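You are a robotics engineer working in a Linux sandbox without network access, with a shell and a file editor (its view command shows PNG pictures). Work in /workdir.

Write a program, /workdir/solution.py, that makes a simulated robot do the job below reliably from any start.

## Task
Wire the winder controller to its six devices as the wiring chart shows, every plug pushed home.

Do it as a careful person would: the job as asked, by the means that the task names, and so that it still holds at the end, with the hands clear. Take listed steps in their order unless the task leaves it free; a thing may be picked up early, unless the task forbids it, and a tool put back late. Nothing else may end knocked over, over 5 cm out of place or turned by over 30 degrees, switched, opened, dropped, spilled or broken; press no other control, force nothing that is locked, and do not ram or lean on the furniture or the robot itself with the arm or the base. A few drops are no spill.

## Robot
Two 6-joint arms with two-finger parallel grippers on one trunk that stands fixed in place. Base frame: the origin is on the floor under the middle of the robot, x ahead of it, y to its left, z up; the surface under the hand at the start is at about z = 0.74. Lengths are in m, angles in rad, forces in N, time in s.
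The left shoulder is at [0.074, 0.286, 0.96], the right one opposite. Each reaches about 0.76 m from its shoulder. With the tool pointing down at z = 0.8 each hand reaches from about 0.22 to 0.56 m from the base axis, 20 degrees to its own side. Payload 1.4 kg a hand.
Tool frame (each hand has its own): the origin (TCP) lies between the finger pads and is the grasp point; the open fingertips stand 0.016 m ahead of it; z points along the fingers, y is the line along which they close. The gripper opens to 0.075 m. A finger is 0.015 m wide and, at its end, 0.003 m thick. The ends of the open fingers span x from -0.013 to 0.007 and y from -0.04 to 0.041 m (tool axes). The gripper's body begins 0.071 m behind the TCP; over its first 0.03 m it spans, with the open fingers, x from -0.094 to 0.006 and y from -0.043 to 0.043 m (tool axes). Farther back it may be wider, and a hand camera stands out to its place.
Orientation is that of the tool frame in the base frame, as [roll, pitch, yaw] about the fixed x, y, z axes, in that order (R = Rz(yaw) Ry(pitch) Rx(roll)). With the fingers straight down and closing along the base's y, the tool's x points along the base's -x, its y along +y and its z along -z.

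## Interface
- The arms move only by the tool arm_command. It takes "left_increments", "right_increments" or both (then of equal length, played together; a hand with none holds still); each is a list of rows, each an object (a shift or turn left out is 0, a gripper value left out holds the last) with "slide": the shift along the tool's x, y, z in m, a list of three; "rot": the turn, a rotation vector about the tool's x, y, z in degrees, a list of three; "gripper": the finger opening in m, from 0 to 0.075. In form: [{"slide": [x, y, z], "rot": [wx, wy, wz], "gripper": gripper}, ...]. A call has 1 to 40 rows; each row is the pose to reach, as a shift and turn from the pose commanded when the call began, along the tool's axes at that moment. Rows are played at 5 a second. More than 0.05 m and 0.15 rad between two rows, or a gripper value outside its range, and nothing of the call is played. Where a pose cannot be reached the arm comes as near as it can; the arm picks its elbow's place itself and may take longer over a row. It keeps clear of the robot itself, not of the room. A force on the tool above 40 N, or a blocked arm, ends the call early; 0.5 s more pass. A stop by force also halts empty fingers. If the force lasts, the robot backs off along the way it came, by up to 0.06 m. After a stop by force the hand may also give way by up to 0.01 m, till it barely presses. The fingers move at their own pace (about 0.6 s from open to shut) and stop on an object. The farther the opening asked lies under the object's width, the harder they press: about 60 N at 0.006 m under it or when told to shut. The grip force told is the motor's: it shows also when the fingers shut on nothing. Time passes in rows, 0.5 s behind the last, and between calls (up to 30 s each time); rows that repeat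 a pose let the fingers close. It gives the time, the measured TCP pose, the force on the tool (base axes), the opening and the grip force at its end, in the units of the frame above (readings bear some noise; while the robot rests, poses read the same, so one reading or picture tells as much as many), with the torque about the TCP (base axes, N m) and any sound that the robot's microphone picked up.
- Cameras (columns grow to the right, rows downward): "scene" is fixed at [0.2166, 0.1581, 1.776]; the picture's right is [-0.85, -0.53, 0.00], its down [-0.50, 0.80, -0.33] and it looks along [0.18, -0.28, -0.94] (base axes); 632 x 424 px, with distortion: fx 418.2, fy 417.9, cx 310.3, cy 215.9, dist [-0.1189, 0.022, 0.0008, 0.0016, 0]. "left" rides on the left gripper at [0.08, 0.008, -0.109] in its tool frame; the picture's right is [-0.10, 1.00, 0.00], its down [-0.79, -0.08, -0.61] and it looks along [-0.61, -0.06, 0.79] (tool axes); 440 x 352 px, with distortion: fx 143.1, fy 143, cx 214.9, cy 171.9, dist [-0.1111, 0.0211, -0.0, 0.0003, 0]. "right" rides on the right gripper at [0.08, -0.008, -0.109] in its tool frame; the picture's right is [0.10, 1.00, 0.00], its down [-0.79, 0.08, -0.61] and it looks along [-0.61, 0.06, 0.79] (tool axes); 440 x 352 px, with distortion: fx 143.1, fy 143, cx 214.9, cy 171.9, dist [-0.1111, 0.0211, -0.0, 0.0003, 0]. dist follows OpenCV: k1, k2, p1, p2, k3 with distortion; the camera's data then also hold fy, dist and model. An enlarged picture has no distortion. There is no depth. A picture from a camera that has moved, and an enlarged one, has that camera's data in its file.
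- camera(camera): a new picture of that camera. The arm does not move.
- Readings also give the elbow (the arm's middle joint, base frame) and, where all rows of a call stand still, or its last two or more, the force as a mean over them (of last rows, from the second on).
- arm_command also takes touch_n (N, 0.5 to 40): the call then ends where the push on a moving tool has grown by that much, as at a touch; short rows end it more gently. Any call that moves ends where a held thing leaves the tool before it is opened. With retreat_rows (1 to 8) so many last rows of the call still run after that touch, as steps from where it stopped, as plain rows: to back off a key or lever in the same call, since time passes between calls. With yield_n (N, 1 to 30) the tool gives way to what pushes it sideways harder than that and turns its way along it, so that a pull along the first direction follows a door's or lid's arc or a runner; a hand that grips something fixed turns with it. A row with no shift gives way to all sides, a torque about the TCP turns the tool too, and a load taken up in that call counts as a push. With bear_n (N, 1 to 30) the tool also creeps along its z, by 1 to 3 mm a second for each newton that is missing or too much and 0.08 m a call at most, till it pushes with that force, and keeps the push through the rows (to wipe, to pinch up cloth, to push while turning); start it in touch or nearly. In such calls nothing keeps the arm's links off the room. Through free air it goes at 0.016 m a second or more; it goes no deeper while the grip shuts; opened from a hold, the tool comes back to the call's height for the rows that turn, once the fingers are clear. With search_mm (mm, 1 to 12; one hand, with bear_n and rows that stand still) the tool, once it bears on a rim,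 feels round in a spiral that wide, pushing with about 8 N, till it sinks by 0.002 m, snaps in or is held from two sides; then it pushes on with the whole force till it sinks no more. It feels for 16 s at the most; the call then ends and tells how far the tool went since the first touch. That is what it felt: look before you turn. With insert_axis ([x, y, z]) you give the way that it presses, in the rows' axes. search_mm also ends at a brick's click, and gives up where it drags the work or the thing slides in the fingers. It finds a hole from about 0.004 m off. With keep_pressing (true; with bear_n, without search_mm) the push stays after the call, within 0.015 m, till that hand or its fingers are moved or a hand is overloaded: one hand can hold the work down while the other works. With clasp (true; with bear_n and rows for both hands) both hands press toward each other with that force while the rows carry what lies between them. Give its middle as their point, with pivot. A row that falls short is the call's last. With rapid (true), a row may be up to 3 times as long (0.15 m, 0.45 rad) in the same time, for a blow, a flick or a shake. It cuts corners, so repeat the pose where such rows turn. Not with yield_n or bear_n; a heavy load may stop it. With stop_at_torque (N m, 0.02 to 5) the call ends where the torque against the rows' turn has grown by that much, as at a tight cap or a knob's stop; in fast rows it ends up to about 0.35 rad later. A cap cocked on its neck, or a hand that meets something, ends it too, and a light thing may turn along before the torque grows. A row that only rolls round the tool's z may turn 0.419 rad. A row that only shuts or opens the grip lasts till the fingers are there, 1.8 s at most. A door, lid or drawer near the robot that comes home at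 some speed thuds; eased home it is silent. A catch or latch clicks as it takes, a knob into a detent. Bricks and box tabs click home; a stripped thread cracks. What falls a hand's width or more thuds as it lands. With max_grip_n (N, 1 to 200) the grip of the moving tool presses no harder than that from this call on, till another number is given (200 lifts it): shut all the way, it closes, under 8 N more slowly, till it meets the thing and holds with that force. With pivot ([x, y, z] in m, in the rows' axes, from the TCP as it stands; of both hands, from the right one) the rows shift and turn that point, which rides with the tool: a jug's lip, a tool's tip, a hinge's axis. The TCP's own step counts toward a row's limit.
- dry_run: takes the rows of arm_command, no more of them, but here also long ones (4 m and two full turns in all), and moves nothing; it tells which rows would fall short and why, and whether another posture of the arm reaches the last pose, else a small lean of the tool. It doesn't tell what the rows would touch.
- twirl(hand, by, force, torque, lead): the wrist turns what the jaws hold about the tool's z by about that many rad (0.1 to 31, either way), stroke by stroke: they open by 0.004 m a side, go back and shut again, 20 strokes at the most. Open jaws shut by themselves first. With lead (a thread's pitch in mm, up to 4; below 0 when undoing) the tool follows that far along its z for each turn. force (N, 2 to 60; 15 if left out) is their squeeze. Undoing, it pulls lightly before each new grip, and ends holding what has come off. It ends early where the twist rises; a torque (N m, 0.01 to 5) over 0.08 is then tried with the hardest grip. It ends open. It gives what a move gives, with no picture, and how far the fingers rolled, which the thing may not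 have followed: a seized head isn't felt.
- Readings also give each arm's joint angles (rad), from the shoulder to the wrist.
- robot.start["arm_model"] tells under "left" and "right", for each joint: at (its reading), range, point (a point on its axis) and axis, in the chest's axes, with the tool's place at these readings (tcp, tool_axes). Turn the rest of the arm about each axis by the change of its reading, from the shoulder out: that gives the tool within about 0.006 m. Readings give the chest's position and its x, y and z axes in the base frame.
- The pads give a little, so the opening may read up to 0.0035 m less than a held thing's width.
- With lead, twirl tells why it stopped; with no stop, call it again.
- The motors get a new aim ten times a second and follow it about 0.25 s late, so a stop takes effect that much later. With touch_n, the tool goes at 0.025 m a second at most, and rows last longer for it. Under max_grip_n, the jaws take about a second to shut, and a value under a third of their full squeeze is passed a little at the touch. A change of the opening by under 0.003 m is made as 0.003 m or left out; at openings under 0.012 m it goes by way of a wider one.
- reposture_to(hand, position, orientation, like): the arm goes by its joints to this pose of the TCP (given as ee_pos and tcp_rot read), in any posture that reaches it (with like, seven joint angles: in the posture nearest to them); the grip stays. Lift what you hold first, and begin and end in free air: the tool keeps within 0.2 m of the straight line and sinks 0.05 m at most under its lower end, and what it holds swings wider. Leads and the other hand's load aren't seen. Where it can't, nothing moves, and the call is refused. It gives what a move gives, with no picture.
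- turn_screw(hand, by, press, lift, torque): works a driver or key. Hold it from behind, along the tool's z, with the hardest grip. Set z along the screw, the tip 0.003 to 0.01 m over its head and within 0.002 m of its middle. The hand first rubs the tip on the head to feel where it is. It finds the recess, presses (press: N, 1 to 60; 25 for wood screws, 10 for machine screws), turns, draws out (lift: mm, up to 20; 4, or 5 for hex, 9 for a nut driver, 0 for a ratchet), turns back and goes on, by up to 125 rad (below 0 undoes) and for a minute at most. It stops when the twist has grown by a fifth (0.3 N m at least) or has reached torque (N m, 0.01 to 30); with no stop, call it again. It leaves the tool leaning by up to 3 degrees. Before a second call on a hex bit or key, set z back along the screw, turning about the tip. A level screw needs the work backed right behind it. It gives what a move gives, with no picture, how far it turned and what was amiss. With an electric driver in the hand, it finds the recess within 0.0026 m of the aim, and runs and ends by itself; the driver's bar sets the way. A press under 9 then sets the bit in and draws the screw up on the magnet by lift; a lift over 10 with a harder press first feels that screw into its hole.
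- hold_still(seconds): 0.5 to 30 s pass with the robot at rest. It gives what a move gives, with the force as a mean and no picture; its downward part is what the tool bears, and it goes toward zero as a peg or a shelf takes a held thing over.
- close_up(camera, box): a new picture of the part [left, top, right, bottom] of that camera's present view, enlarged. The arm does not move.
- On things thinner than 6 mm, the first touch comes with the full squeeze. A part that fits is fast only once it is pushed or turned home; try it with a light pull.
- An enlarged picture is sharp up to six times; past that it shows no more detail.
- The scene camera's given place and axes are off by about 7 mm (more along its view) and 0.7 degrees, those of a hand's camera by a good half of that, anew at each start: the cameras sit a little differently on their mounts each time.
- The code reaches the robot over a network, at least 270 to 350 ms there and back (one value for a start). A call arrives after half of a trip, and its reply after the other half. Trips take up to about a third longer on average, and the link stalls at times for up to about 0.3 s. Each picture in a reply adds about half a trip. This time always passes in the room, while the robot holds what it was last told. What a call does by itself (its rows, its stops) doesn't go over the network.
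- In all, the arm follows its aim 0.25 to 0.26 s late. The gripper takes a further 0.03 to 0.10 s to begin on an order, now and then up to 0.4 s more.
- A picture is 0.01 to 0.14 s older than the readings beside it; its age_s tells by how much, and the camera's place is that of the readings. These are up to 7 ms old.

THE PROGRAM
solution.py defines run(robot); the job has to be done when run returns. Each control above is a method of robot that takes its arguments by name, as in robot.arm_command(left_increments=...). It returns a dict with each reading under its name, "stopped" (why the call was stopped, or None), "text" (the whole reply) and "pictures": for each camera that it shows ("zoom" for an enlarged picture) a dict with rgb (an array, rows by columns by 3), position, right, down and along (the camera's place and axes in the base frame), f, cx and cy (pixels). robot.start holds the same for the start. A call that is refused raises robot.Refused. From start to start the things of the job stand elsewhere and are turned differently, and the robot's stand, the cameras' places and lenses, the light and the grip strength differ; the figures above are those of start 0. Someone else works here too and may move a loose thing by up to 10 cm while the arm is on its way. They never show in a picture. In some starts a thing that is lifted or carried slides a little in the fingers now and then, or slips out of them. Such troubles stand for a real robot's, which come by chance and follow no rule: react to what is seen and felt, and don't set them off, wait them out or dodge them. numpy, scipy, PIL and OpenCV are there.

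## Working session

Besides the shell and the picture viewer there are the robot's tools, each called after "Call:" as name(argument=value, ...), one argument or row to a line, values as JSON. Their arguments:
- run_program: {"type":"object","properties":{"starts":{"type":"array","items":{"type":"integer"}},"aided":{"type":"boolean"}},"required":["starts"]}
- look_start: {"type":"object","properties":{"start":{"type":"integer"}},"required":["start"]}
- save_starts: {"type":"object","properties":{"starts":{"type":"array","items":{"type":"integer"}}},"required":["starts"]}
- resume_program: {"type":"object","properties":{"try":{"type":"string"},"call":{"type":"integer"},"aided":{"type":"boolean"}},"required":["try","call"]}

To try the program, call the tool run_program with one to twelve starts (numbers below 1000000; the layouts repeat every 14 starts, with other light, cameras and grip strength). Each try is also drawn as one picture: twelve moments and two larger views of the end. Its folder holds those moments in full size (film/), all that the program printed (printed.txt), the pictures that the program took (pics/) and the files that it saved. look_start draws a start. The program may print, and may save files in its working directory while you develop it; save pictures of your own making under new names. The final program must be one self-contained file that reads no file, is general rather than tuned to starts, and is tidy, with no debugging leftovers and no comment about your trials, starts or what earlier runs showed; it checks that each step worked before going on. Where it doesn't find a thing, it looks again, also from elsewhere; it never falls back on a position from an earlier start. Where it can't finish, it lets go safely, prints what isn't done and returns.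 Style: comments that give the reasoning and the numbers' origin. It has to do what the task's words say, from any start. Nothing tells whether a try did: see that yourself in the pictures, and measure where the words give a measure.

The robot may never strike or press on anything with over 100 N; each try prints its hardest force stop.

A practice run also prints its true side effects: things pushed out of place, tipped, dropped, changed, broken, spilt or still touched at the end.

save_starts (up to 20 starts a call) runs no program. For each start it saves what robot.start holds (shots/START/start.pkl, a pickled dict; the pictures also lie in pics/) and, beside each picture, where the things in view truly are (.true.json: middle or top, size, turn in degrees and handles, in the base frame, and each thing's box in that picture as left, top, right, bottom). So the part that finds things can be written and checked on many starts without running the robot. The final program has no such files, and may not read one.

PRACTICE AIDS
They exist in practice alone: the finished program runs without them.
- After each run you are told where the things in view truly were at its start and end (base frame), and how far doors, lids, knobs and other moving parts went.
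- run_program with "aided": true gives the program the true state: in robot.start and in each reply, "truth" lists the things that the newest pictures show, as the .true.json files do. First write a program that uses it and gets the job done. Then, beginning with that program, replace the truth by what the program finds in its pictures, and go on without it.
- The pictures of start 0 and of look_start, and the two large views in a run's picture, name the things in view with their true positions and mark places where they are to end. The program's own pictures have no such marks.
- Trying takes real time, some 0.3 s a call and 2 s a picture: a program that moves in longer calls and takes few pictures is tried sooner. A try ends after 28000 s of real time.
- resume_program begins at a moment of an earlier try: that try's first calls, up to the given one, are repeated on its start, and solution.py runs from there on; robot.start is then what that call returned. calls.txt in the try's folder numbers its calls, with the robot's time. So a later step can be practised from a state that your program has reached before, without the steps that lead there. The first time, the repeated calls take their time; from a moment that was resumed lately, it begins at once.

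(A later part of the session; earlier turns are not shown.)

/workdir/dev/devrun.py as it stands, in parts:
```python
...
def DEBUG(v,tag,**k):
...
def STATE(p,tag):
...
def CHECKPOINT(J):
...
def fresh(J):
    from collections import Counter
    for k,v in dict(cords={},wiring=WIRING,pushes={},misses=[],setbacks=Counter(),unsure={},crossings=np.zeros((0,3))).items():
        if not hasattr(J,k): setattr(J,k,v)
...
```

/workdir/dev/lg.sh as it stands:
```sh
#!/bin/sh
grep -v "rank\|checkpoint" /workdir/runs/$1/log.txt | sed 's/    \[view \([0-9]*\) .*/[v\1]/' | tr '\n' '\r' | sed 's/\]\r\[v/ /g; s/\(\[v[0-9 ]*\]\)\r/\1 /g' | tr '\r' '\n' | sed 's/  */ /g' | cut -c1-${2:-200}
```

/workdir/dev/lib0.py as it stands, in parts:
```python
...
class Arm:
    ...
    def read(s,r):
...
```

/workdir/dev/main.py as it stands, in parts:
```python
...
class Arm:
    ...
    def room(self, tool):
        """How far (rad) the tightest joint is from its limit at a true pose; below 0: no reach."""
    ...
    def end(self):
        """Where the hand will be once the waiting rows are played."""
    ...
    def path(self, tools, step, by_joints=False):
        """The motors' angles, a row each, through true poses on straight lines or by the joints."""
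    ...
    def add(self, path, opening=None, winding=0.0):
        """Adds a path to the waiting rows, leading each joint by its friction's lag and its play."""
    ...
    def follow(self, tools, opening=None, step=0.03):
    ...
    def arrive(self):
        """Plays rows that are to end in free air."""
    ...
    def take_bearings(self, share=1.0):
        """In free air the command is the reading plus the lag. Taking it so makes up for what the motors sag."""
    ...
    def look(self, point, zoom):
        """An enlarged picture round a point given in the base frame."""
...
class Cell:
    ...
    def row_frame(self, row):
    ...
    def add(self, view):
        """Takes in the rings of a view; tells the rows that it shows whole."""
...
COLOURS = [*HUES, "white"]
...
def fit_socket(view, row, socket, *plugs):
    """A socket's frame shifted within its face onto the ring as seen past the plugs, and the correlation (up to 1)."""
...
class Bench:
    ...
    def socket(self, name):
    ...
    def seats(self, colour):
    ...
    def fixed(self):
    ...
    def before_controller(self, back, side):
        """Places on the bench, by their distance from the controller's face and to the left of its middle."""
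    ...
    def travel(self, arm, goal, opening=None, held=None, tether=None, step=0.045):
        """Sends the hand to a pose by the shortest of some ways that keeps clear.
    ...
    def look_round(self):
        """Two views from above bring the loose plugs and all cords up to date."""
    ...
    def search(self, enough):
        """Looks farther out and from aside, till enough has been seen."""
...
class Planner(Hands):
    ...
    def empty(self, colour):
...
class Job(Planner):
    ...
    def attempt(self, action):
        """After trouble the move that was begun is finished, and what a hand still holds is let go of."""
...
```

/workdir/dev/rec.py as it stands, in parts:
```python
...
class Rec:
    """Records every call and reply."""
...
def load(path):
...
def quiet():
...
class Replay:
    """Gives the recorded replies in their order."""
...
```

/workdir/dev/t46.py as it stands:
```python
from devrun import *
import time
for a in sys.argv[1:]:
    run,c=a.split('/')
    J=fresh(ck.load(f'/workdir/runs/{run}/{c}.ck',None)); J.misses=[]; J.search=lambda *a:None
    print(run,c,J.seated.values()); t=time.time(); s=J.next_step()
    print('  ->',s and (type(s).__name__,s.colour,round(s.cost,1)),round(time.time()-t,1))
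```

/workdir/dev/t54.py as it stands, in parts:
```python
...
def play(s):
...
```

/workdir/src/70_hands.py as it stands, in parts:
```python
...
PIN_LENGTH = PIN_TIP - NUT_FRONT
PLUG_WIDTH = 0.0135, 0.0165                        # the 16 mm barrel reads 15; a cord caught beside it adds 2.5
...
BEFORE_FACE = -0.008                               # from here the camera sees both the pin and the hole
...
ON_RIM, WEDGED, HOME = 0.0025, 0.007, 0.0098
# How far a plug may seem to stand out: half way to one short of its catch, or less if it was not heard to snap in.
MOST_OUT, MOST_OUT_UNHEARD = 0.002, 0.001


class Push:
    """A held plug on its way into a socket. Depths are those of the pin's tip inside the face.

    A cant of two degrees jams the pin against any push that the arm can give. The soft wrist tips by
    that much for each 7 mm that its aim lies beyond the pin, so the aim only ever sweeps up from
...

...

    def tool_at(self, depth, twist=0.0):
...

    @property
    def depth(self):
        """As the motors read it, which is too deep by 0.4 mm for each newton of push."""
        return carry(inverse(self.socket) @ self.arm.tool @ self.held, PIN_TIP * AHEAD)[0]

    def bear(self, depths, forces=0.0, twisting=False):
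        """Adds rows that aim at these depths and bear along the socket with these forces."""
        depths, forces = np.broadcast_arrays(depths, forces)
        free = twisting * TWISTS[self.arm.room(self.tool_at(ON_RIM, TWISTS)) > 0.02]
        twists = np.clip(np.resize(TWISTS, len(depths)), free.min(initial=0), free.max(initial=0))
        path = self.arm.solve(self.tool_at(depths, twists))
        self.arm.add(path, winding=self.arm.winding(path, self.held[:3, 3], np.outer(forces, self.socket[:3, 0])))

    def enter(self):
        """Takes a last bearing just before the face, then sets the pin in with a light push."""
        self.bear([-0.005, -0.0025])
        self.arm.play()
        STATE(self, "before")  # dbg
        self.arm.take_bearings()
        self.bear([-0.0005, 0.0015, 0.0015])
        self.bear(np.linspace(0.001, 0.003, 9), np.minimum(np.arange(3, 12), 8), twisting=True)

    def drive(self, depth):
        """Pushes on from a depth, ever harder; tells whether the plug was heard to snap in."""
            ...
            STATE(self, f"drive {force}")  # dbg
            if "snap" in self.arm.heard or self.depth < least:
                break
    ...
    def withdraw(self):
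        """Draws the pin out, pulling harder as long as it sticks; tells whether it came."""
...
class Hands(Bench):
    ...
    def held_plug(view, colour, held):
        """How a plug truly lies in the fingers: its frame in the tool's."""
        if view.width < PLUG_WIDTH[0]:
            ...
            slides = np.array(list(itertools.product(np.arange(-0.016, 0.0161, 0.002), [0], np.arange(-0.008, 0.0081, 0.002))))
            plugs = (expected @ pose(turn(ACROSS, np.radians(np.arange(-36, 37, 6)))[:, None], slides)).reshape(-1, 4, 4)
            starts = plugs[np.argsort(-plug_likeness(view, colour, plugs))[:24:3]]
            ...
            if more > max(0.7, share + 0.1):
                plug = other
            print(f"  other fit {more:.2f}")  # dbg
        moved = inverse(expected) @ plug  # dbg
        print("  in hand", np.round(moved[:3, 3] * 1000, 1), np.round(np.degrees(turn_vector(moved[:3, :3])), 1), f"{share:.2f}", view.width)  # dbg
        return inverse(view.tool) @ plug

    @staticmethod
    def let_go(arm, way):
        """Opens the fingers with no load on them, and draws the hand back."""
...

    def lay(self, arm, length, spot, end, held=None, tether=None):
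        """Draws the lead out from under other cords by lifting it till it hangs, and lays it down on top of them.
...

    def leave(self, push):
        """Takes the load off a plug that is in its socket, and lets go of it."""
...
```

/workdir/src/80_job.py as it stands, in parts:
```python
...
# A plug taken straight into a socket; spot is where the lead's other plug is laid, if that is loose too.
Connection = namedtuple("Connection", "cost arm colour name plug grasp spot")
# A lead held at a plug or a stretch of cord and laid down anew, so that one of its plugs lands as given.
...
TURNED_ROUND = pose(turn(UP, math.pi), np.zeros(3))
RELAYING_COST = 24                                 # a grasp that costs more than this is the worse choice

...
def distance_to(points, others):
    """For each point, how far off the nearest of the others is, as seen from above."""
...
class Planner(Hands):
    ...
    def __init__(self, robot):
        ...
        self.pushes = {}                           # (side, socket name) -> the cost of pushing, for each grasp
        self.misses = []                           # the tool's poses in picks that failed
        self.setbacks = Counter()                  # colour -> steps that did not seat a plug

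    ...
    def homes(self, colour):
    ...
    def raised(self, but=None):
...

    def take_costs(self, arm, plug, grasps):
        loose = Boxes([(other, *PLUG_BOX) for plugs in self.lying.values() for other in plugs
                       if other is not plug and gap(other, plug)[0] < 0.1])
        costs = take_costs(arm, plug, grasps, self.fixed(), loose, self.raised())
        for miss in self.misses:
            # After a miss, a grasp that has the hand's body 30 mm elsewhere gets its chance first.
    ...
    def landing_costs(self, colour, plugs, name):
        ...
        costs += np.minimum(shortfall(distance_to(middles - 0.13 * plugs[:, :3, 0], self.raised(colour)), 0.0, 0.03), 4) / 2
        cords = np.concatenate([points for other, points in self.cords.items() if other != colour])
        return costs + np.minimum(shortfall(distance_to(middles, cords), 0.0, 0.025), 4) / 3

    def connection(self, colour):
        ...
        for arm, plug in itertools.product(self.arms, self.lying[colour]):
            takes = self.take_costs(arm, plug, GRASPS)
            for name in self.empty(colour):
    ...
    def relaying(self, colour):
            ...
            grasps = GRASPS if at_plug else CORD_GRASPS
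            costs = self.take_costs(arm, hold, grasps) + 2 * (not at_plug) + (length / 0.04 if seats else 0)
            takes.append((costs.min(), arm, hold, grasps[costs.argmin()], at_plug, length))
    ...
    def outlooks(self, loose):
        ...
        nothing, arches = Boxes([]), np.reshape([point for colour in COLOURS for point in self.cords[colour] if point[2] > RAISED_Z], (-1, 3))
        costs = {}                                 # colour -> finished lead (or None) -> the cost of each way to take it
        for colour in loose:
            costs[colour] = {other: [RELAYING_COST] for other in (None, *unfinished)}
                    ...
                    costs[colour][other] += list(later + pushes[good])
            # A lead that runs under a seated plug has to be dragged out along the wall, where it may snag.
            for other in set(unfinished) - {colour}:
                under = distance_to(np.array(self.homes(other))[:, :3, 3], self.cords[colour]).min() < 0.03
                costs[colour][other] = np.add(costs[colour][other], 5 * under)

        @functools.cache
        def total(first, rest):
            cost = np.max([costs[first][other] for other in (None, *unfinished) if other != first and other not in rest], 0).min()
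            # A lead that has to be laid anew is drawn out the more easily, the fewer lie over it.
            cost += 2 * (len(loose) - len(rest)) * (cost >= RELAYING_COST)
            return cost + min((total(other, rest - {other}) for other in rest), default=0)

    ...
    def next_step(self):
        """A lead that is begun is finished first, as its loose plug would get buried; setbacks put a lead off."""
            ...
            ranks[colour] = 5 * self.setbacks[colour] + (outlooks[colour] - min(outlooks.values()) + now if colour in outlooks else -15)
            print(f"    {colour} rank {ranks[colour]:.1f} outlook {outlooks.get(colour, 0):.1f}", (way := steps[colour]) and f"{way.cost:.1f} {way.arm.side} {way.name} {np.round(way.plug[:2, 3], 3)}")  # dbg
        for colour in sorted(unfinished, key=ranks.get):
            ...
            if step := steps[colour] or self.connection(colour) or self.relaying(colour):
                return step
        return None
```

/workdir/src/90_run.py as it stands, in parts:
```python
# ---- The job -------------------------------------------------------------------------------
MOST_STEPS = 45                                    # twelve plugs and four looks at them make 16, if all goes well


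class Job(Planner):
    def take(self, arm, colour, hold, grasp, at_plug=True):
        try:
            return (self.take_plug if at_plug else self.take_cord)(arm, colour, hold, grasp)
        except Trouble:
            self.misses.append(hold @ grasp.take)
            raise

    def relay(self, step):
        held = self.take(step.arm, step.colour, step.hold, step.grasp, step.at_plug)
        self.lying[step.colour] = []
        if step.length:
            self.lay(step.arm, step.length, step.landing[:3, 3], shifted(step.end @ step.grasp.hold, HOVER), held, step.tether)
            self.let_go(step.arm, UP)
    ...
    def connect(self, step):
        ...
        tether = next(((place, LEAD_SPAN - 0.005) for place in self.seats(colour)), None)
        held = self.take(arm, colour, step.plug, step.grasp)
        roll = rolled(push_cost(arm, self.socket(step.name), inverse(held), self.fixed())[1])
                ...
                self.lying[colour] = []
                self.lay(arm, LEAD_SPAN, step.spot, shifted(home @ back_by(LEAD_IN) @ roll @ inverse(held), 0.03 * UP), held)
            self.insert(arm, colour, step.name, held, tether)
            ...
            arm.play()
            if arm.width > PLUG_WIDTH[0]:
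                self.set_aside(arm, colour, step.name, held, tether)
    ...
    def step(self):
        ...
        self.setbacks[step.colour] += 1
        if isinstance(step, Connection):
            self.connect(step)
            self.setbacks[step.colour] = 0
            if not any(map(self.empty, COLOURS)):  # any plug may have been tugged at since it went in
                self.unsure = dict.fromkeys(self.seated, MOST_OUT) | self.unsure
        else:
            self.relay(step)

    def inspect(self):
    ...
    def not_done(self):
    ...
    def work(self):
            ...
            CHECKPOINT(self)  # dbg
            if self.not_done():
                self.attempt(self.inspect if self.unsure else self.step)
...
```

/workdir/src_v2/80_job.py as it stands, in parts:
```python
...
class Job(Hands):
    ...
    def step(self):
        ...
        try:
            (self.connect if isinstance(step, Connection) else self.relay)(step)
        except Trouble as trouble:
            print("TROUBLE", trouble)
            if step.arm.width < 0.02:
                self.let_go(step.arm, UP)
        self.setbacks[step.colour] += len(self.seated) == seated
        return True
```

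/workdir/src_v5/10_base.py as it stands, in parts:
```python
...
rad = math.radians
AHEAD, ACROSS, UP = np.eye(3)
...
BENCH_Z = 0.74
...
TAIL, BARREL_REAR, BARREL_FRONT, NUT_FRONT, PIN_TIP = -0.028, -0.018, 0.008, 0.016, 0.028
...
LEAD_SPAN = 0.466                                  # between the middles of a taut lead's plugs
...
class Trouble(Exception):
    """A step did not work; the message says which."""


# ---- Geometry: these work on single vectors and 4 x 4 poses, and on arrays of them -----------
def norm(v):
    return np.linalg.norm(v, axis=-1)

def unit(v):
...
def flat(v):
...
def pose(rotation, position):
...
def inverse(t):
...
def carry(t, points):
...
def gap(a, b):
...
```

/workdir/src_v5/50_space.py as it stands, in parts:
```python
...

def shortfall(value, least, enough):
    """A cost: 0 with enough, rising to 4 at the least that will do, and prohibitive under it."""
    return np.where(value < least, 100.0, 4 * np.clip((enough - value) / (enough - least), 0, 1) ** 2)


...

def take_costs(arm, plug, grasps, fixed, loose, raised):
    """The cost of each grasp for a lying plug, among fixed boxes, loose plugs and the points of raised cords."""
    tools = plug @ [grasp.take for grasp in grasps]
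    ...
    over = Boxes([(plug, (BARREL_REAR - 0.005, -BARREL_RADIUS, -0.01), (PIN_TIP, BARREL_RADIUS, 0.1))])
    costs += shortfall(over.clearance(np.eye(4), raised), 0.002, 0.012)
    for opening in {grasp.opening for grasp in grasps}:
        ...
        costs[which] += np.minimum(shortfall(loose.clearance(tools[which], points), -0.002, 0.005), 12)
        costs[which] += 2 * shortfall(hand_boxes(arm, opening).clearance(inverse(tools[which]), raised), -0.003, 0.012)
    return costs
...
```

```bash
cd /workdir; cp -r src src_v6; python - <<'E'
import re
def sub(f,a,b,n=1):
    s=open(f).read(); assert s.count(a)>=1,(f,a); assert n!=1 or s.count(a)==1,(f,a,s.count(a)); open(f,'w').write(s.replace(a,b))
H='src/70_hands.py'
sub(H,'''# How far a plug may seem''','''BESIDE_HOLE = 0.0045                               # a pin in the hole reads at most 3 mm off its axis
# How far a plug may seem''')
sub(H,'''MOST_OUT, MOST_OUT_UNHEARD = 0.002, 0.001
''','''MOST_OUT, MOST_OUT_UNHEARD = 0.002, 0.001
HELD_BACK = 0.025                                  # a pull of 8 N holds the hand back this far; a free one errs by 10 mm
# Ways to draw a lead off the controller before it is lifted: distances before the face, and heights over the bench.
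# Lifted at the wall, it would jam under the seated plugs; behind it, in the crack under the housing.
OFF_THE_FRONT = (0.2, 0.1), (0.22, 0.3)
OFF_THE_BACK = (-0.2, 0.035), (-0.2, 0.04), (-0.2, 0.045), (-0.13, 0.15), (-0.1, 0.25)
''')
sub(H,'''    @property
    def depth(self):
        """As the motors read it, which is too deep by 0.4 mm for each newton of push."""
        return carry(inverse(self.socket) @ self.arm.tool @ self.held, PIN_TIP * AHEAD)[0]
''','''    @property
    def tip(self):
        return carry(inverse(self.socket) @ self.arm.tool @ self.held, PIN_TIP * AHEAD)

    @property
    def depth(self):
        """As the motors read it, which is too deep by 0.4 mm for each newton of push."""
        return self.tip[0]

    def past(self, depth):
        """Whether the pin is that deep in the hole, and has not merely slid along the face."""
        return self.depth > depth and norm(self.tip[1:]) < BESIDE_HOLE
''')
sub(H,'''        """Takes a last bearing just before the face, then sets the pin in with a light push."""
        self.bear([-0.005, -0.0025])
        self.arm.play()
        STATE(self, "before")  # dbg
        self.arm.take_bearings()
''','''        """Takes bearings just before the face till the pin is within the chamfer, then sets it in with a light push."""
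        for depths in ([-0.005, -0.003], *3 * [[-0.003, -0.003]]):
            self.bear(depths)
            self.arm.play()
            STATE(self, "before")  # dbg
            self.arm.take_bearings()
            if norm(self.tip[1:]) < 0.0028:
                break
''')
sub(H,'''or self.depth < least:''','''or not self.past(least):''')
sub(H,'''        """How a plug truly lies in the fingers: its frame in the tool's."""''','''        """How a plug truly lies in the fingers: its frame in the tool's, and the share of its edges that bear this out."""''')
sub(H,'np.arange(-36, 37, 6)','np.arange(-60, 61, 6)')
sub(H,'''                plug = other
''','''                plug, share = other, more
''')
sub(H,'''        return inverse(view.tool) @ plug

''','''        return inverse(view.tool) @ plug, share

''')
s=open(H).read()
a=s.index('    def lay(self'); b=s.index('    def leave(self')
s=s[:a]+'''    def move_lead(self, arm, tool, held, tether, step):
        """Takes a held lead as near to a pose as the arm and the tether allow; a pose that has no room is left out."""
        tool, cost = eased(arm, tool, tether)
        print("  lay", np.round(tool[:3, 3], 3), f"{cost:.1f}") if cost else None  # dbg
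        if cost < 50 and self.fixed().clearance(tool, hand_points(arm, arm.width)) > 0.01:
            self.travel(arm, tool, held=held, tether=tether, step=step)

    def draw_out(self, arm, colour, length, top, held, tether):
        """Lifts a lead out from under other cords till it hangs, and on to the top pose. One that is caught is
        slackened and pulled from elsewhere, and in the end put back."""
        start, to_controller = arm.end, inverse(self.cell.row_frame("controller"))
        beyond, side, _ = carry(to_controller, start[:3, 3])
        cord = carry(to_controller, self.cords[colour])
        at_wall = ((cord[:, 0] > -0.06) & (np.abs(cord[:, 1]) < 0.22)).any()
        way = OFF_THE_BACK if beyond > 0.04 else OFF_THE_FRONT
        pulls = [(way if at_wall or beyond > 0.04 else (), side), (way, side + math.copysign(0.12, side)), (OFF_THE_FRONT, -side / 2)]
        for way, side in [((), side)] if tether else pulls:
            tool = start
            for back, height in way:
                tool = pose(start[:3, :3], flat(self.before_controller(back, side)) + (BENCH_Z + min(height, length)) * UP)
                self.move_lead(arm, tool, held, tether, 0.025)
            for tool, step in ((hoisted(arm, tool, tool[:3, 3], length), 0.04), (top, 0.025)):
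                self.move_lead(arm, tool, held, tether, step)
                aim = arm.end
                free = arm.play() and gap(arm.tool, aim)[0] < HELD_BACK
                print("  hoist", np.round(aim[:3, 3], 3), np.round((arm.tool - aim)[:3, 3] * 1000), arm.force, arm.width, arm.hitch or "")  # dbg
                if not free:
                    break
            else:
                return
        self.travel(arm, start, held=held)
        arm.follow([shifted(start, -0.6 * HOVER)])
        self.let_go(arm, UP)
        arm.arrive()
        raise Caught(f"the {colour} lead is caught")

    def lay(self, arm, colour, length, spot, end, held, tether=None):
        """Draws a lead out, and lays it down on top of the others.

        The plug at that length from the hand lands on the spot; the hand ends at the end pose.
        """
        top = hoisted(arm, end, spot, length)
        self.draw_out(arm, colour, length, top, held, tether)
        # A hand that sinks as fast as it moves off leaves the lead straight, and neither drags nor pushes its plug.
        away = flat(end[:3, 3] - spot)
        sunk = min(0.6 * length, norm(away))
        share = min(1.0, (sunk + 0.05) / (top[2, 3] - end[2, 3]))
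        halfway = pose(between(top, end, share)[:3, :3], flat(spot) + sunk * unit(away) + (BENCH_Z + length - sunk) * UP)
        self.move_lead(arm, shifted(top, -0.045 * UP), held, tether, 0.015)
        self.move_lead(arm, halfway, held, tether, 0.035)
        self.travel(arm, end, held=held, tether=tether, step=0.035)

    def insert(self, arm, colour, name, held, tether):
        """Pushes the held plug home and lets go of it."""
        push = Push(arm, self.socket(name), held, push_cost(arm, self.socket(name), inverse(held), self.fixed())[1])
        self.travel(arm, push.tool_at(PIN_LENGTH - LEAD_IN), held=held, tether=tether)
        for _ in range(4):
            arm.follow([push.tool_at(BEFORE_FACE)], step=0.0125)
            view = arm.look(push.socket[:3, 3], 4)
            if gap(view.tool, push.tool_at(BEFORE_FACE))[0] > HELD_BACK + 0.01:
                raise Caught(f"the {colour} lead does not reach its socket")
            push.held, share = self.held_plug(view, colour, push.held)
            seen, score = fit_socket(view, name[0], push.socket, view.tool @ push.held)
            print("  socket", np.round((inverse(push.socket) @ seen)[:3, 3] * 1000, 1), f"{score:.2f}", "depth", round(push.depth * 1000, 1))  # dbg
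            DEBUG(view, "near", plug=view.tool @ push.held, socket=seen)  # dbg
            if score > 0.7:
                push.socket = seen
            elif share < 0.6:
                raise Trouble(f"the {colour} plug has shifted in the fingers")
            home = push.tool_at(PIN_LENGTH)
            if min(arm.room(home), self.fixed().clearance(home, hand_points(arm, arm.width))) < 0:
                raise Trouble(f"the {colour} plug cannot be pushed home as it is held")
            # After a large correction the pin's place is looked at once more.
            if gap(view.tool, push.tool_at(BEFORE_FACE))[1] > rad(6):
                continue
            push.enter()
            snapped = push.drive(0.001)
            if snapped or push.past(HOME) or not push.withdraw():
                self.seated[name] = colour
                if not snapped:
                    self.unsure[name] = MOST_OUT_UNHEARD
                return self.leave(push)
            # With a run-up, every joint has taken up its friction by the time of the next look.
            arm.follow([push.tool_at(-0.024)], step=0.01)
        raise Trouble(f"the {colour} plug did not go home")

'''+s[b:]
open(H,'w').write(s)

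sub('src/10_base.py','''    """A step did not work; the message says which."""
''','''    """A step did not work; the message says which."""


class Caught(Trouble):
    """A lead holds the hand back."""
''')

S='src/50_space.py'
sub(S,'''def shortfall(value, least, enough):
    """A cost: 0 with enough, rising to 4 at the least that will do, and prohibitive under it."""
    return np.where(value < least, 100.0, 4 * np.clip((enough - value) / (enough - least), 0, 1) ** 2)
''','''def shortfall(value, least, enough, soft=False):
    """A cost: 0 with enough, rising to 4 at the least that will do; under that prohibitive, or if soft 1 more for 5 mm."""
    under = 4 + (least - value) / 0.005 if soft else 100.0
    return np.where(value < least, under, 4 * np.clip((enough - value) / (enough - least), 0, 1) ** 2)
''')
sub(S,'''def take_costs(arm, plug, grasps, fixed, loose, raised):
    """The cost of each grasp for a lying plug, among fixed boxes, loose plugs and the points of raised cords."""''','''def take_costs(arm, plug, grasps, fixed, loose, raised, bold=False):
    """The cost of each grasp for a lying plug, among fixed boxes, loose plugs and the points of raised cords.

    A bold hand may press those cords out of its way.
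    """''')
sub(S,'''    costs += shortfall(over.clearance(np.eye(4), raised), 0.002, 0.012)''','''    costs += shortfall(over.clearance(np.eye(4), raised), 0.002, 0.012, bold) * (1 + bold)''')
sub(S,'''raised), -0.003, 0.012)''','''raised), -0.003, 0.012, bold)''')

P='src/80_job.py'
sub(P,'''RELAYING_COST = 24 ''','''BOLD_AFTER = 2                                     # setbacks after which the hand may press cords out of its way
RELAYING_COST = 24 ''')
sub(P,'''    def take_costs(self, arm, plug, grasps):''','''    def take_costs(self, arm, colour, plug, grasps):''')
sub(P,'''loose, self.raised())
''','''loose, self.raised(), self.setbacks[colour] >= BOLD_AFTER)
''')
sub(P,'self.take_costs(arm, plug, GRASPS)','self.take_costs(arm, colour, plug, GRASPS)')
sub(P,'self.take_costs(arm, hold, grasps)','self.take_costs(arm, colour, hold, grasps)')
sub(P,'''        cords = np.concatenate([points for other, points in self.cords.items() if other != colour])
        return costs +''','''        # Near the lead's own seat the plug would lie in the lee of its own arch.
        costs += sum(shortfall(norm(middles - place), 0.0, 0.3) * 3 for place in self.seats(colour))
        cords = np.concatenate([points for other, points in self.cords.items() if other != colour])
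        return costs +''')
sub(P,'''            # A lead that runs under a seated plug has to be dragged out along the wall, where it may snag.
            for other in set(unfinished) - {colour}:
                under = distance_to(np.array(self.homes(other))[:, :3, 3], self.cords[colour]).min() < 0.03
                costs[colour][other] = np.add(costs[colour][other], 5 * under)
''','''            # Where a cord runs under a seated plug, the plug at its end may jam there.
            cord = self.cords[colour]
            cord = cord[distance_to(cord, np.reshape(self.lying[colour], (-1, 4, 4))[:, :3, 3]) > 0.04]
            for other in unfinished:
                jams[colour, other] = 6 * (distance_to(np.array(self.homes(other))[:, :3, 3], cord).min() < 0.03)
''')
sub(P,'''        costs = {}                                 # colour -> finished lead (or None) -> the cost of each way to take it
''','''        costs, jams = {}, {}                       # colour -> finished lead (or None) -> the cost of each way to take it
''')
sub(P,'''            cost = np.max([costs[first][other] for other in (None, *unfinished) if other != first and other not in rest], 0).min()
''','''            done = [other for other in unfinished if other != first and other not in rest]
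            cost = np.max([costs[first][other] for other in (None, *done)], 0).min()
''')
sub(P,'''            return cost + min(''','''            cost += sum(jams[first, other] for other in done)
            return cost + min(''')
sub(P,'''                return step
        return None''','''                return step
        if all(self.setbacks[colour] >= BOLD_AFTER for colour in unfinished) and not self.misses:
            return None
        self.setbacks, self.misses = self.setbacks | Counter(BOLD_AFTER * unfinished), []
        return self.next_step()''')

R='src/90_run.py'
sub(R,'''    def take(self, arm, colour, hold, grasp, at_plug=True):
        try:
            return (self.take_plug if at_plug else self.take_cord)(arm, colour, hold, grasp)
        except Trouble:
            self.misses.append(hold @ grasp.take)
            raise

    def relay(self, step):
        held = self.take(step.arm, step.colour, step.hold, step.grasp, step.at_plug)
''','''    def take(self, arm, colour, hold, grasp, at_plug=True):
        self.misses.append(hold @ grasp.take)      # till the fingers are known to hold it
        held = (self.take_plug if at_plug else self.take_cord)(arm, colour, hold, grasp)
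        self.misses.pop()
        return held

    def relay(self, step):
        held = self.take(step.arm, step.colour, step.hold, step.grasp, step.at_plug)
''')
sub(R,'self.lay(step.arm, step.length, step.landing[:3, 3], shifted(step.end @ step.grasp.hold, HOVER), held, step.tether)',
 'end = shifted(step.end @ step.grasp.hold, HOVER)\n            self.lay(step.arm, step.colour, step.length, step.landing[:3, 3], end, held, step.tether)')
sub(R,'self.lay(arm, LEAD_SPAN,','self.lay(arm, colour, LEAD_SPAN,')
sub(R,'if arm.width > PLUG_WIDTH[0]:','if PLUG_WIDTH[0] < arm.width < 0.02:')
sub(R,'''            self.misses = []
            raise Trouble("no lead can be taken as it lies")''','''            self.stalls += 1
            raise Trouble("no lead can be taken as it lies")''')
sub(R,'''        if isinstance(step, Connection):
            self.connect(step)
            self.setbacks[step.colour] = 0
            if not any(map(self.empty, COLOURS)):  # any plug may have been tugged at since it went in
                self.unsure = dict.fromkeys(self.seated, MOST_OUT) | self.unsure
        else:
            self.relay(step)
''','''        try:
            (self.connect if isinstance(step, Connection) else self.relay)(step)
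        except Caught:                             # pulled from its other end, the lead may come free
            self.misses.append(step.hold @ step.grasp.take)
            raise
        if isinstance(step, Connection):
            self.setbacks[step.colour] = 0
            if not any(map(self.empty, COLOURS)):  # any plug may have been tugged at since it went in
                self.unsure = dict.fromkeys(self.seated, MOST_OUT) | self.unsure
''')
sub(R,'step.plug','step.hold',0)
sub(P,'"cost arm colour name plug grasp spot"','"cost arm colour name hold grasp spot"')
sub(P,'way.plug[','way.hold[')
sub(P,'''        self.setbacks = Counter() ''','''        self.stalls = 0                            # looks at the bench that gave no way to go on
        self.setbacks = Counter() ''')
sub(R,'if self.not_done():','if self.not_done() and self.stalls < MOST_STALLS:')
sub(R,'''if all goes well
''','''if all goes well
MOST_STALLS = 4
''')
sub('dev/devrun.py','dict(cords={},','dict(stalls=0,cords={},')
E
sh dev/build.sh; cd dev; python t46.py 024_start17/s1 024_start17/s14 024_start17/s16 024_start24/s1 023_start15/s1 023_start18/s1
```

```text
024_start17 s1 dict_values(['white'])
    red rank 6.4 outlook 29.8 1.7 right ('right', 2) [ 0.302 -0.316]
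    orange rank 7.0 outlook 29.8 4.1 right ('left', 0) [0.322 0.229]
    yellow rank 4.0 outlook 25.8 8.1 left ('left', 2) [0.346 0.127]
    blue rank 4.6 outlook 25.1 13.3 left ('controller', 4) [0.532 0.285]
    purple rank 1.9 outlook 23.8 7.4 right ('left', 1) [ 0.498 -0.357]
    white rank -15.0 outlook 0.0 None
  -> ('Connection', 'purple', np.float64(7.4)) 1.5
024_start17 s14 dict_values(['white', 'white', 'orange', 'orange', 'yellow', 'yellow', 'red', 'red', 'purple'])
    blue rank 15.0 outlook 32.0 None
    purple rank -15.0 outlook 0.0 None
  -> ('Relaying', 'purple', np.float64(8.1)) 0.3
024_start17 s16 dict_values(['white', 'white', 'orange', 'orange', 'yellow', 'yellow', 'red', 'red', 'purple'])
    blue rank 15.0 outlook 32.0 None
    purple rank -5.0 outlook 0.0 None
  -> ('Relaying', 'purple', np.float64(6.5)) 0.3
024_start24 s1 dict_values(['white'])
    red rank 2.8 outlook 33.2 1.0 right ('right', 2) [0.262 0.135]
    orange rank 3.7 outlook 33.6 2.8 right ('left', 0) [0.31  0.126]
    yellow rank 5.3 outlook 33.9 7.8 right ('left', 2) [ 0.327 -0.421]
    blue rank 10.0 outlook 30.6 None
    purple rank 3.3 outlook 32.6 5.2 right ('left', 1) [0.429 0.078]
    white rank -15.0 outlook 0.0 None
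  -> ('Connection', 'red', np.float64(1.0)) 1.2
023_start15 s1 dict_values(['white'])
    red rank 3.3 outlook 18.5 1.3 right ('right', 2) [ 0.263 -0.362]
    orange rank 38.0 outlook 52.9 2.6 right ('left', 0) [0.282 0.186]
    yellow rank 7.9 outlook 21.5 7.7 right ('left', 2) [0.339 0.038]
    blue rank 1.8 outlook 15.5 7.1 right ('right', 1) [ 0.473 -0.25 ]
    purple rank 9.2 outlook 23.5 4.7 right ('left', 1) [ 0.424 -0.033]
    white rank -15.0 outlook 0.0 None
  -> ('Relaying', 'white', np.float64(4.0)) 1.6
023_start18 s1 dict_values(['white'])
    red rank 1.9 outlook 24.5 0.2 right ('right', 2) [ 0.353 -0.391]
    orange rank 6.9 outlook 28.7 3.6 right ('left', 0) [0.367 0.203]
    yellow rank 9.0 outlook 28.7 11.9 left ('left', 2) [0.392 0.111]
    blue rank 0.3 outlook 22.7 1.3 right ('right', 1) [ 0.575 -0.392]
    purple rank 9.6 outlook 28.9 13.3 left ('left', 1) [0.582 0.187]
    white rank -15.0 outlook 0.0 None
  -> ('Relaying', 'white', np.float64(4.0)) 1.5
```

```bash
cd /workdir/dev; cat > t56.py <<'E'
from devrun import *
import main,re
main.DEBUG=lambda *a,**k:None
for a in sys.argv[1:]:
    run,c=a.split('/'); n=int(re.search(f'checkpoint {c} after call (\\d+)',open(f'/workdir/runs/{run}/log.txt').read())[1])
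    R=rec.Replay(f'/workdir/runs/{run}/calls.pkl',n)
    J=fresh(ck.load(f'/workdir/runs/{run}/{c}.ck',R)); J.search=lambda *a:None
    J.look_round(); print(run,c,n,list(J.seated.values()),dict(J.setbacks)); s=J.next_step()
    print('  ->',s and (type(s).__name__,s.colour,s.arm.side,round(s.cost,1),np.round(np.degrees([s.grasp.tilt,s.grasp.roll,s.grasp.swing])),s.grasp.flipped,s.hold[:2,3],getattr(s,'length',None)))
E
python t56.py 024_start17/s0 024_start24/s0 023_start15/s0 023_start18/s0 024_start17/s7 024_start17/s9 024_start17/s14 024_start17/s16 024_start24/s22
```

```text
024_start17 s0 36 [] {}
    red rank 11.7 outlook 28.7 2.7 right ('right', 2) [ 0.302 -0.316]
    orange rank 6.9 outlook 23.7 3.5 left ('left', 0) [ 0.306 -0.238]
    yellow rank 2.5 outlook 18.4 7.1 left ('left', 2) [0.346 0.127]
    blue rank 3.1 outlook 17.7 12.3 left ('controller', 4) [0.532 0.285]
    purple rank 2.8 outlook 18.4 8.4 right ('left', 1) [ 0.498 -0.354]
    white rank 7.5 outlook 24.5 2.8 right ('right', 0) [ 0.451 -0.223]
  -> ('Connection', 'yellow', 'left', np.float64(7.1), array([ 22.,   0., -24.]), False, array([0.346 , 0.1273]), None)
024_start24 s0 28 [] {}
    red rank 3.1 outlook 33.2 2.0 right ('right', 2) [0.262 0.135]
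    orange rank 4.0 outlook 33.6 3.8 right ('left', 0) [ 0.309 -0.347]
    yellow rank 5.5 outlook 33.9 8.8 right ('left', 2) [ 0.327 -0.421]
    blue rank 10.0 outlook 30.6 None
    purple rank 3.5 outlook 32.6 6.2 right ('left', 1) [ 0.397 -0.388]
    white rank 2.4 outlook 32.6 1.5 right ('right', 0) [0.374 0.089]
  -> ('Connection', 'white', 'right', np.float64(1.5), array([35.,  0.,  0.]), False, array([0.3736, 0.0888]), None)
023_start15 s0 81 [] {}
    red rank 3.3 outlook 12.5 1.3 right ('right', 2) [ 0.263 -0.362]
    orange rank 40.0 outlook 48.9 2.6 right ('left', 0) [0.284 0.186]
    yellow rank 7.9 outlook 15.5 7.7 right ('left', 2) [0.339 0.038]
    blue rank 1.8 outlook 9.5 7.1 right ('right', 1) [ 0.473 -0.25 ]
    purple rank 15.5 outlook 23.8 4.7 right ('left', 1) [ 0.424 -0.033]
    white rank 6.2 outlook 15.5 0.9 right ('right', 0) [0.365 0.156]
  -> ('Connection', 'blue', 'right', np.float64(7.1), array([35., 15., 12.]), False, array([ 0.4731, -0.25  ]), None)
023_start18 s0 90 [] {}
    red rank 2.4 outlook 18.9 1.2 right ('right', 2) [ 0.353 -0.391]
    orange rank 7.1 outlook 22.8 4.6 right ('left', 0) [0.367 0.203]
    yellow rank 8.7 outlook 22.8 10.9 left ('left', 2) [0.392 0.111]
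    blue rank 0.6 outlook 16.8 2.3 right ('right', 1) [ 0.578 -0.395]
    purple rank 9.3 outlook 23.0 12.3 left ('left', 1) [0.582 0.187]
    white rank 6.3 outlook 22.6 1.6 right ('right', 0) [ 0.453 -0.305]
  -> ('Connection', 'blue', 'right', np.float64(2.3), array([35.,  0., 12.]), False, array([ 0.578 , -0.3954]), None)
024_start17 s7 148 ['white', 'white', 'orange', 'orange', 'yellow', 'yellow'] {'white': 0, 'orange': 0, 'purple': 1, 'yellow': 0}
    red rank 1.6 outlook 7.9 6.3 right ('right', 2) [ 0.301 -0.313]
    blue rank 3.6 outlook 7.9 14.3 left ('controller', 4) [0.532 0.284]
    purple rank 11.9 outlook 13.9 3.5 left ('left', 1) [0.389 0.203]
  -> ('Connection', 'red', 'right', np.float64(6.3), array([29.,  0.,  0.]), False, array([ 0.3007, -0.313 ]), None)
024_start17 s9 170 ['white', 'white', 'orange', 'orange', 'yellow', 'yellow'] {'white': 0, 'orange': 0, 'purple': 1, 'yellow': 0, 'blue': 0}
    red rank 3.1 outlook 3.5 5.6 right ('right', 2) [ 0.302 -0.309]
    blue rank 1.5 outlook 1.8 6.1 right ('right', 1) [ 0.458 -0.172]
    purple rank 12.4 outlook 7.8 5.7 left ('left', 1) [0.393 0.211]
  -> ('Connection', 'blue', 'right', np.float64(6.1), array([35.,  8.,  0.]), False, array([ 0.4576, -0.1717]), None)
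024_start17 s14 237 ['white', 'white', 'orange', 'orange', 'yellow', 'yellow', 'red', 'red', 'purple'] {'white': 0, 'orange': 0, 'purple': 0, 'yellow': 0, 'blue': 1, 'red': 0}
    blue rank 15.0 outlook 32.0 None
    purple rank -15.0 outlook 0.0 None
  -> ('Relaying', 'purple', 'left', np.float64(6.3), array([0., 0., 0.]), False, array([ 0.2638, -0.0536]), np.float64(0.09599999999999997))
024_start17 s16 253 ['white', 'white', 'orange', 'orange', 'yellow', 'yellow', 'red', 'red', 'purple'] {'white': 0, 'orange': 0, 'purple': 2, 'yellow': 0, 'blue': 1, 'red': 0}
    blue rank 15.0 outlook 32.0 None
    purple rank -5.0 outlook 0.0 22.5 left ('controller', 2) [0.36  0.143]
  -> ('Connection', 'purple', 'left', np.float64(22.5), array([35.,  0.,  0.]), False, array([0.3602, 0.1426]), None)
024_start24 s22 313 ['white', 'white', 'red', 'red', 'orange', 'orange', 'purple', 'purple', 'yellow', 'yellow'] {'white': 0, 'red': 0, 'orange': 0, 'purple': 0, 'yellow': 0, 'blue': 6}
    blue rank 40.0 outlook 26.0 None
  -> ('Relaying', 'blue', 'left', np.float64(0.6), array([5., 0., 0.]), True, array([0.5198, 0.2036]), 0.466)
```

```bash
cd /workdir; cat > solution.py <<'E'
import sys
sys.path.insert(0,'/workdir/dev')
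from devrun import *
def run(robot):
    robot=rec.Rec(robot); rec.quiet()
    run,c,n,steps=('024_start24','s0',28,3) if robot.start['time']<100 else ('024_start17','s7',148,2)
    J=fresh(ck.load(f'/workdir/runs/{run}/{c}.ck',robot)); robot.n=n
    for colour in COLOURS:
        if colour!='blue': J.setbacks[colour]+=6
    for k in range(steps):
        CHECKPOINT(J)
        if J.empty('blue'): J.attempt(J.inspect if J.unsure else J.step)
    J.attempt(J.look_round); CHECKPOINT(J)
E
```

```text
(no output)
```

Call:
resume_program(
  try="024_start24",
  call=28,
)

```text
start 24: the program ran to its end; ended at 222 s after 64 calls; force stops 0; side effects: none; picture: runs/028_start24/film.png
truly, at the start (base frame, m): orange lead middle [0.313, -0.107, 0.743]; orange plug middle [0.313, 0.127, 0.748], turned 0.0 degrees; orange plug middle [0.312, -0.341, 0.748], turned 180.0 degrees; purple lead middle [0.416, -0.151, 0.744]; purple plug middle [0.432, 0.08, 0.748], turned 11.0 degrees; purple plug middle [0.4, -0.382, 0.748], turned -169.0 degrees; yellow lead middle [0.326, -0.182, 0.743]; yellow plug middle [0.321, 0.052, 0.748], turned 1.0 degrees; yellow plug middle [0.33, -0.416, 0.748], turned -179.0 degrees; red lead middle [0.252, -0.093, 0.743]; red plug middle [0.26, 0.141, 0.748], turned -2.0 degrees; red plug middle [0.242, -0.326, 0.748], turned 178.0 degrees; blue lead middle [0.595, 0.0, 0.744]; blue plug middle [0.582, 0.234, 0.749], turned 8.0 degrees; white lead middle [0.408, -0.133, 0.743]; white plug middle [0.372, 0.095, 0.748], turned 0.0 degrees
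truly, at the end (base frame, m): orange lead middle [0.312, -0.107, 0.743]; orange plug middle [0.312, 0.127, 0.748], turned 0.0 degrees; orange plug middle [0.312, -0.341, 0.748], turned -180.0 degrees; purple lead middle [0.416, -0.151, 0.744]; purple plug middle [0.434, 0.081, 0.748], turned 8.0 degrees; purple plug middle [0.4, -0.382, 0.748], turned -170.0 degrees; yellow lead middle [0.325, -0.181, 0.743]; yellow plug middle [0.32, 0.053, 0.748], turned 0.0 degrees; yellow plug middle [0.33, -0.415, 0.748], turned -179.0 degrees; red lead middle [0.252, -0.093, 0.743]; red plug middle [0.26, 0.141, 0.748], turned -2.0 degrees; red plug middle [0.242, -0.326, 0.748], turned 178.0 degrees; blue lead middle [0.413, -0.272, 0.763]; blue plug middle [0.375, -0.424, 0.782], turned 0.0 degrees; blue plug middle [0.504, -0.19, 0.783], turned -32.0 degrees; white lead middle [0.408, -0.132, 0.743]
```

Call:
resume_program(
  try="024_start17",
  call=148,
)

```text
start 17: the program ran to its end; ended at 437 s after 27 calls; force stops 0; side effects: none; picture: runs/029_start17/film.png
truly, at the start (base frame, m): orange lead middle [0.321, 0.0, 0.743]; orange plug middle [0.327, 0.234, 0.748], turned -2.0 degrees; orange plug middle [0.314, -0.233, 0.748], turned 178.0 degrees; purple lead middle [0.471, -0.119, 0.744]; purple plug middle [0.43, 0.111, 0.749], turned 19.0 degrees; purple plug middle [0.507, -0.35, 0.748], turned -167.0 degrees; yellow lead middle [0.377, -0.1, 0.743]; yellow plug middle [0.351, 0.132, 0.748], turned 7.0 degrees; yellow plug middle [0.404, -0.333, 0.748], turned -174.0 degrees; red lead middle [0.275, -0.079, 0.743]; red plug middle [0.24, 0.153, 0.748], turned 8.0 degrees; red plug middle [0.309, -0.31, 0.748],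 turned -172.0 degrees; blue lead middle [0.514, 0.058, 0.743]; blue plug middle [0.537, 0.291, 0.748], turned -8.0 degrees; blue plug middle [0.496, -0.175, 0.748], turned 178.0 degrees; white lead middle [0.453, 0.015, 0.744]
truly, at the end (base frame, m): orange lead middle [0.325, 0.09, 0.758]; orange plug middle [0.285, 0.274, 0.782], turned 0.0 degrees; orange plug middle [0.504, 0.04, 0.782], turned -90.0 degrees; purple lead middle [0.371, -0.005, 0.749]; purple plug middle [0.394, 0.208, 0.748], turned -30.0 degrees; purple plug middle [0.461, -0.212, 0.748], turned -147.0 degrees; yellow lead middle [0.423, 0.114, 0.765]; yellow plug middle [0.465, 0.274, 0.782], turned 0.0 degrees; yellow plug middle [0.503, 0.1, 0.782], turned -90.0 degrees; red lead middle [0.258, -0.08, 0.743]; red plug middle [0.237, 0.15, 0.748], turned -8.0 degrees; red plug middle [0.308, -0.307, 0.748], turned -169.0 degrees; blue lead middle [0.388, -0.037, 0.767]; blue plug middle [0.504, -0.14, 0.782], turned -91.0 degrees; blue plug middle [0.464, 0.138, 0.758], turned -65.0 degrees; white lead middle [0.408, -0.187, 0.76]
```

```bash
cd /workdir; ls -lt --time-style=full-iso runs | head -4; for r in $(ls runs | tail -2); do echo == $r; sh dev/lg.sh $r 200; done
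```

```text
total 152
drwxr-xr-x 4 agent agent 4096 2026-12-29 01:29:31.450754209 +0000 029_start17
drwxr-xr-x 4 agent agent 4096 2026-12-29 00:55:33.458679722 +0000 028_start24
drwxr-xr-x 4 agent agent 4096 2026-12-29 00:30:05.346623871 +0000 027_start24
== 028_start24
[v0 1] Relaying blue left cost 0.3 [29. 0. 0.] True [0.5885 0.2301] True 0.466 landing [ 0.3709 -0.3235] [-0. -1.] t 83.3
 plug [583.1 231.1 748.5] moved [-5.5 1. 0.2]
 down [-2.4 0. -1. ] short -4.7 width 15.0 
 lay [0.72 0.227 0.775] 0.5
 lay [0.72 0.227 0.78 ] 0.5
 lay [0.72 0.227 0.785] 0.5
 lay [0.65 0.228 0.89 ] 0.5
 lay [0.62 0.228 0.99 ] 0.5
 hoist [0.556 0.236 1.256] [ 2. 1. -6.] [-4.1 0.2 -7.6] 0.0147 
 hoist [ 0.283 -0.147 1.256] [ 6. -1. -3.] [-0.2 0.5 -1. ] 0.0147 
[v3 4] Connection blue right cost 7.7 [ 29. -15. -12.] False ('right', 1) [0.386 0.15 ] 153 spot [ 0.3582 -0.0034 0.7483] t 120.2
 plug [380.3 154.8 749.2] moved [-6. 4.8 2.1]
 down [-0.3 1.7 -1.9] short -2.7 width 15.0 
 lay [0.299 0.147 1.04 ] 0.2
 hoist [0.296 0.141 1.256] [ 2. 1. -6.] [-2. -6.4 -6. ] 0.0147 
 hoist [0.414 0.052 1.256] [ 3. 2. -7.] [-4.4 -2.2 -2.3] 0.0147 
 in hand [-0.8 0.1 1.4] [ 0. -0.4 0. ] 0.94 0.0147
 socket [0. 0. 1.] 0.93 depth -9.2
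 before: tip [-4.4 0.4 -2.6] rot [-0. 0.1 0.2] F [-0.4 2. -1.2] 
 drive 24: tip [12.9 -0.4 -0. ] rot [ 0.3 0.3 -1. ] F [-1.1 -2.4 -1. ] snap 
[v7 8] Connection blue right cost 0.2 [35. 0. 0.] False ('controller', 4) [0.374 0.019] 85 spot None t 170.3
 plug [374.9 19.1 749.5] moved [ 1. 0.2 -2.2]
 down [0.6 0.4 3.4] short -0.7 width 15.0 
 other fit 0.93
 in hand [ 0.6 0.3 -4.5] [-0. -0.2 0. ] 0.93 0.015
 socket [ 0. -0.2 1.4] 0.98 depth -8.4
 before: tip [-5.7 -0.2 -4. ] rot [-0.2 0.6 0.2] F [-2.8 0.1 0.8] 
 before: tip [0.5 0.4 0.6] rot [ 0.3 -0.4 -0.1] F [ 1.3 1.6 -1.8] 
 drive 24: tip [ 2.4 -2.4 2.1] rot [-0.5 1.5 0.7] F [-2.2 -0.9 1.9] 
 pull 2: tip [-15.6 -0.6 -7.6] rot [-0.4 2.7 0.8] F [ 6.1 2. -2.8] 
 in hand [-0.8 0.1 0.5] [ 0. -0.4 0.3] 0.88 0.015
 socket [ 0. -0.2 -0.2] 0.98 depth -6.9
 before: tip [-3.8 -1. -2.4] rot [-0.1 0.4 -0.1] F [-4.2 -0.8 0.8] 
 drive 24: tip [9.6 0.8 0.5] rot [0.7 0.5 0.3] F [-5.5 -1.2 1.1] 
 drive 29: tip [13.4 -0.9 0.5] rot [ 0.3 -0. 0. ] F [-7.2 -1.6 -0.9] snap 
[v12 13] 
== 029_start17
[v0 1] Connection blue left cost 14.3 [ 35. 8. -12.] False ('controller', 4) [0.532 0.284] 81 spot [0.3375 0.1672 0.7483] t 377.6
 plug [530.3 288.3 746.5] moved [-1.8 4.1 0.1]
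 down [-2.9 -2.7 0.5] short -2.8 width 14.4 
 lay [0.293 0.271 1.04 ] 0.5
 hoist [0.372 0.261 1.256] [ 3. -5. -9.] [-1.9 -0.4 -5.7] 0.0146 
 hoist [0.41 0.133 1.256] [ 3. -4. -10.] [-2.8 3. -6.4] 0.0146 
 in hand [3.4 0.2 0.3] [-0. -3.4 0.9] 0.94 0.0144
 socket [ 0. 2.2 -1.6] 0.98 depth -9.7
 before: tip [-1.7 0.7 -0.3] rot [-0.2 0.1 -0.1] F [-3.5 3.2 0.6] 
 drive 24: tip [12.8 1.2 0.5] rot [-1. 0.2 0.1] F [ 4.3 -7.7 2.5] snap 
[v4 5] Relaying blue right cost 22.1 [10. 0. 0.] False [ 0.3579 -0.006 ] False 0.196 landing [ 0.3667 -0.0329] [0. 1.] t 422.8
Trouble: the blue cord is no longer where it was seen
[v7 8] 
```

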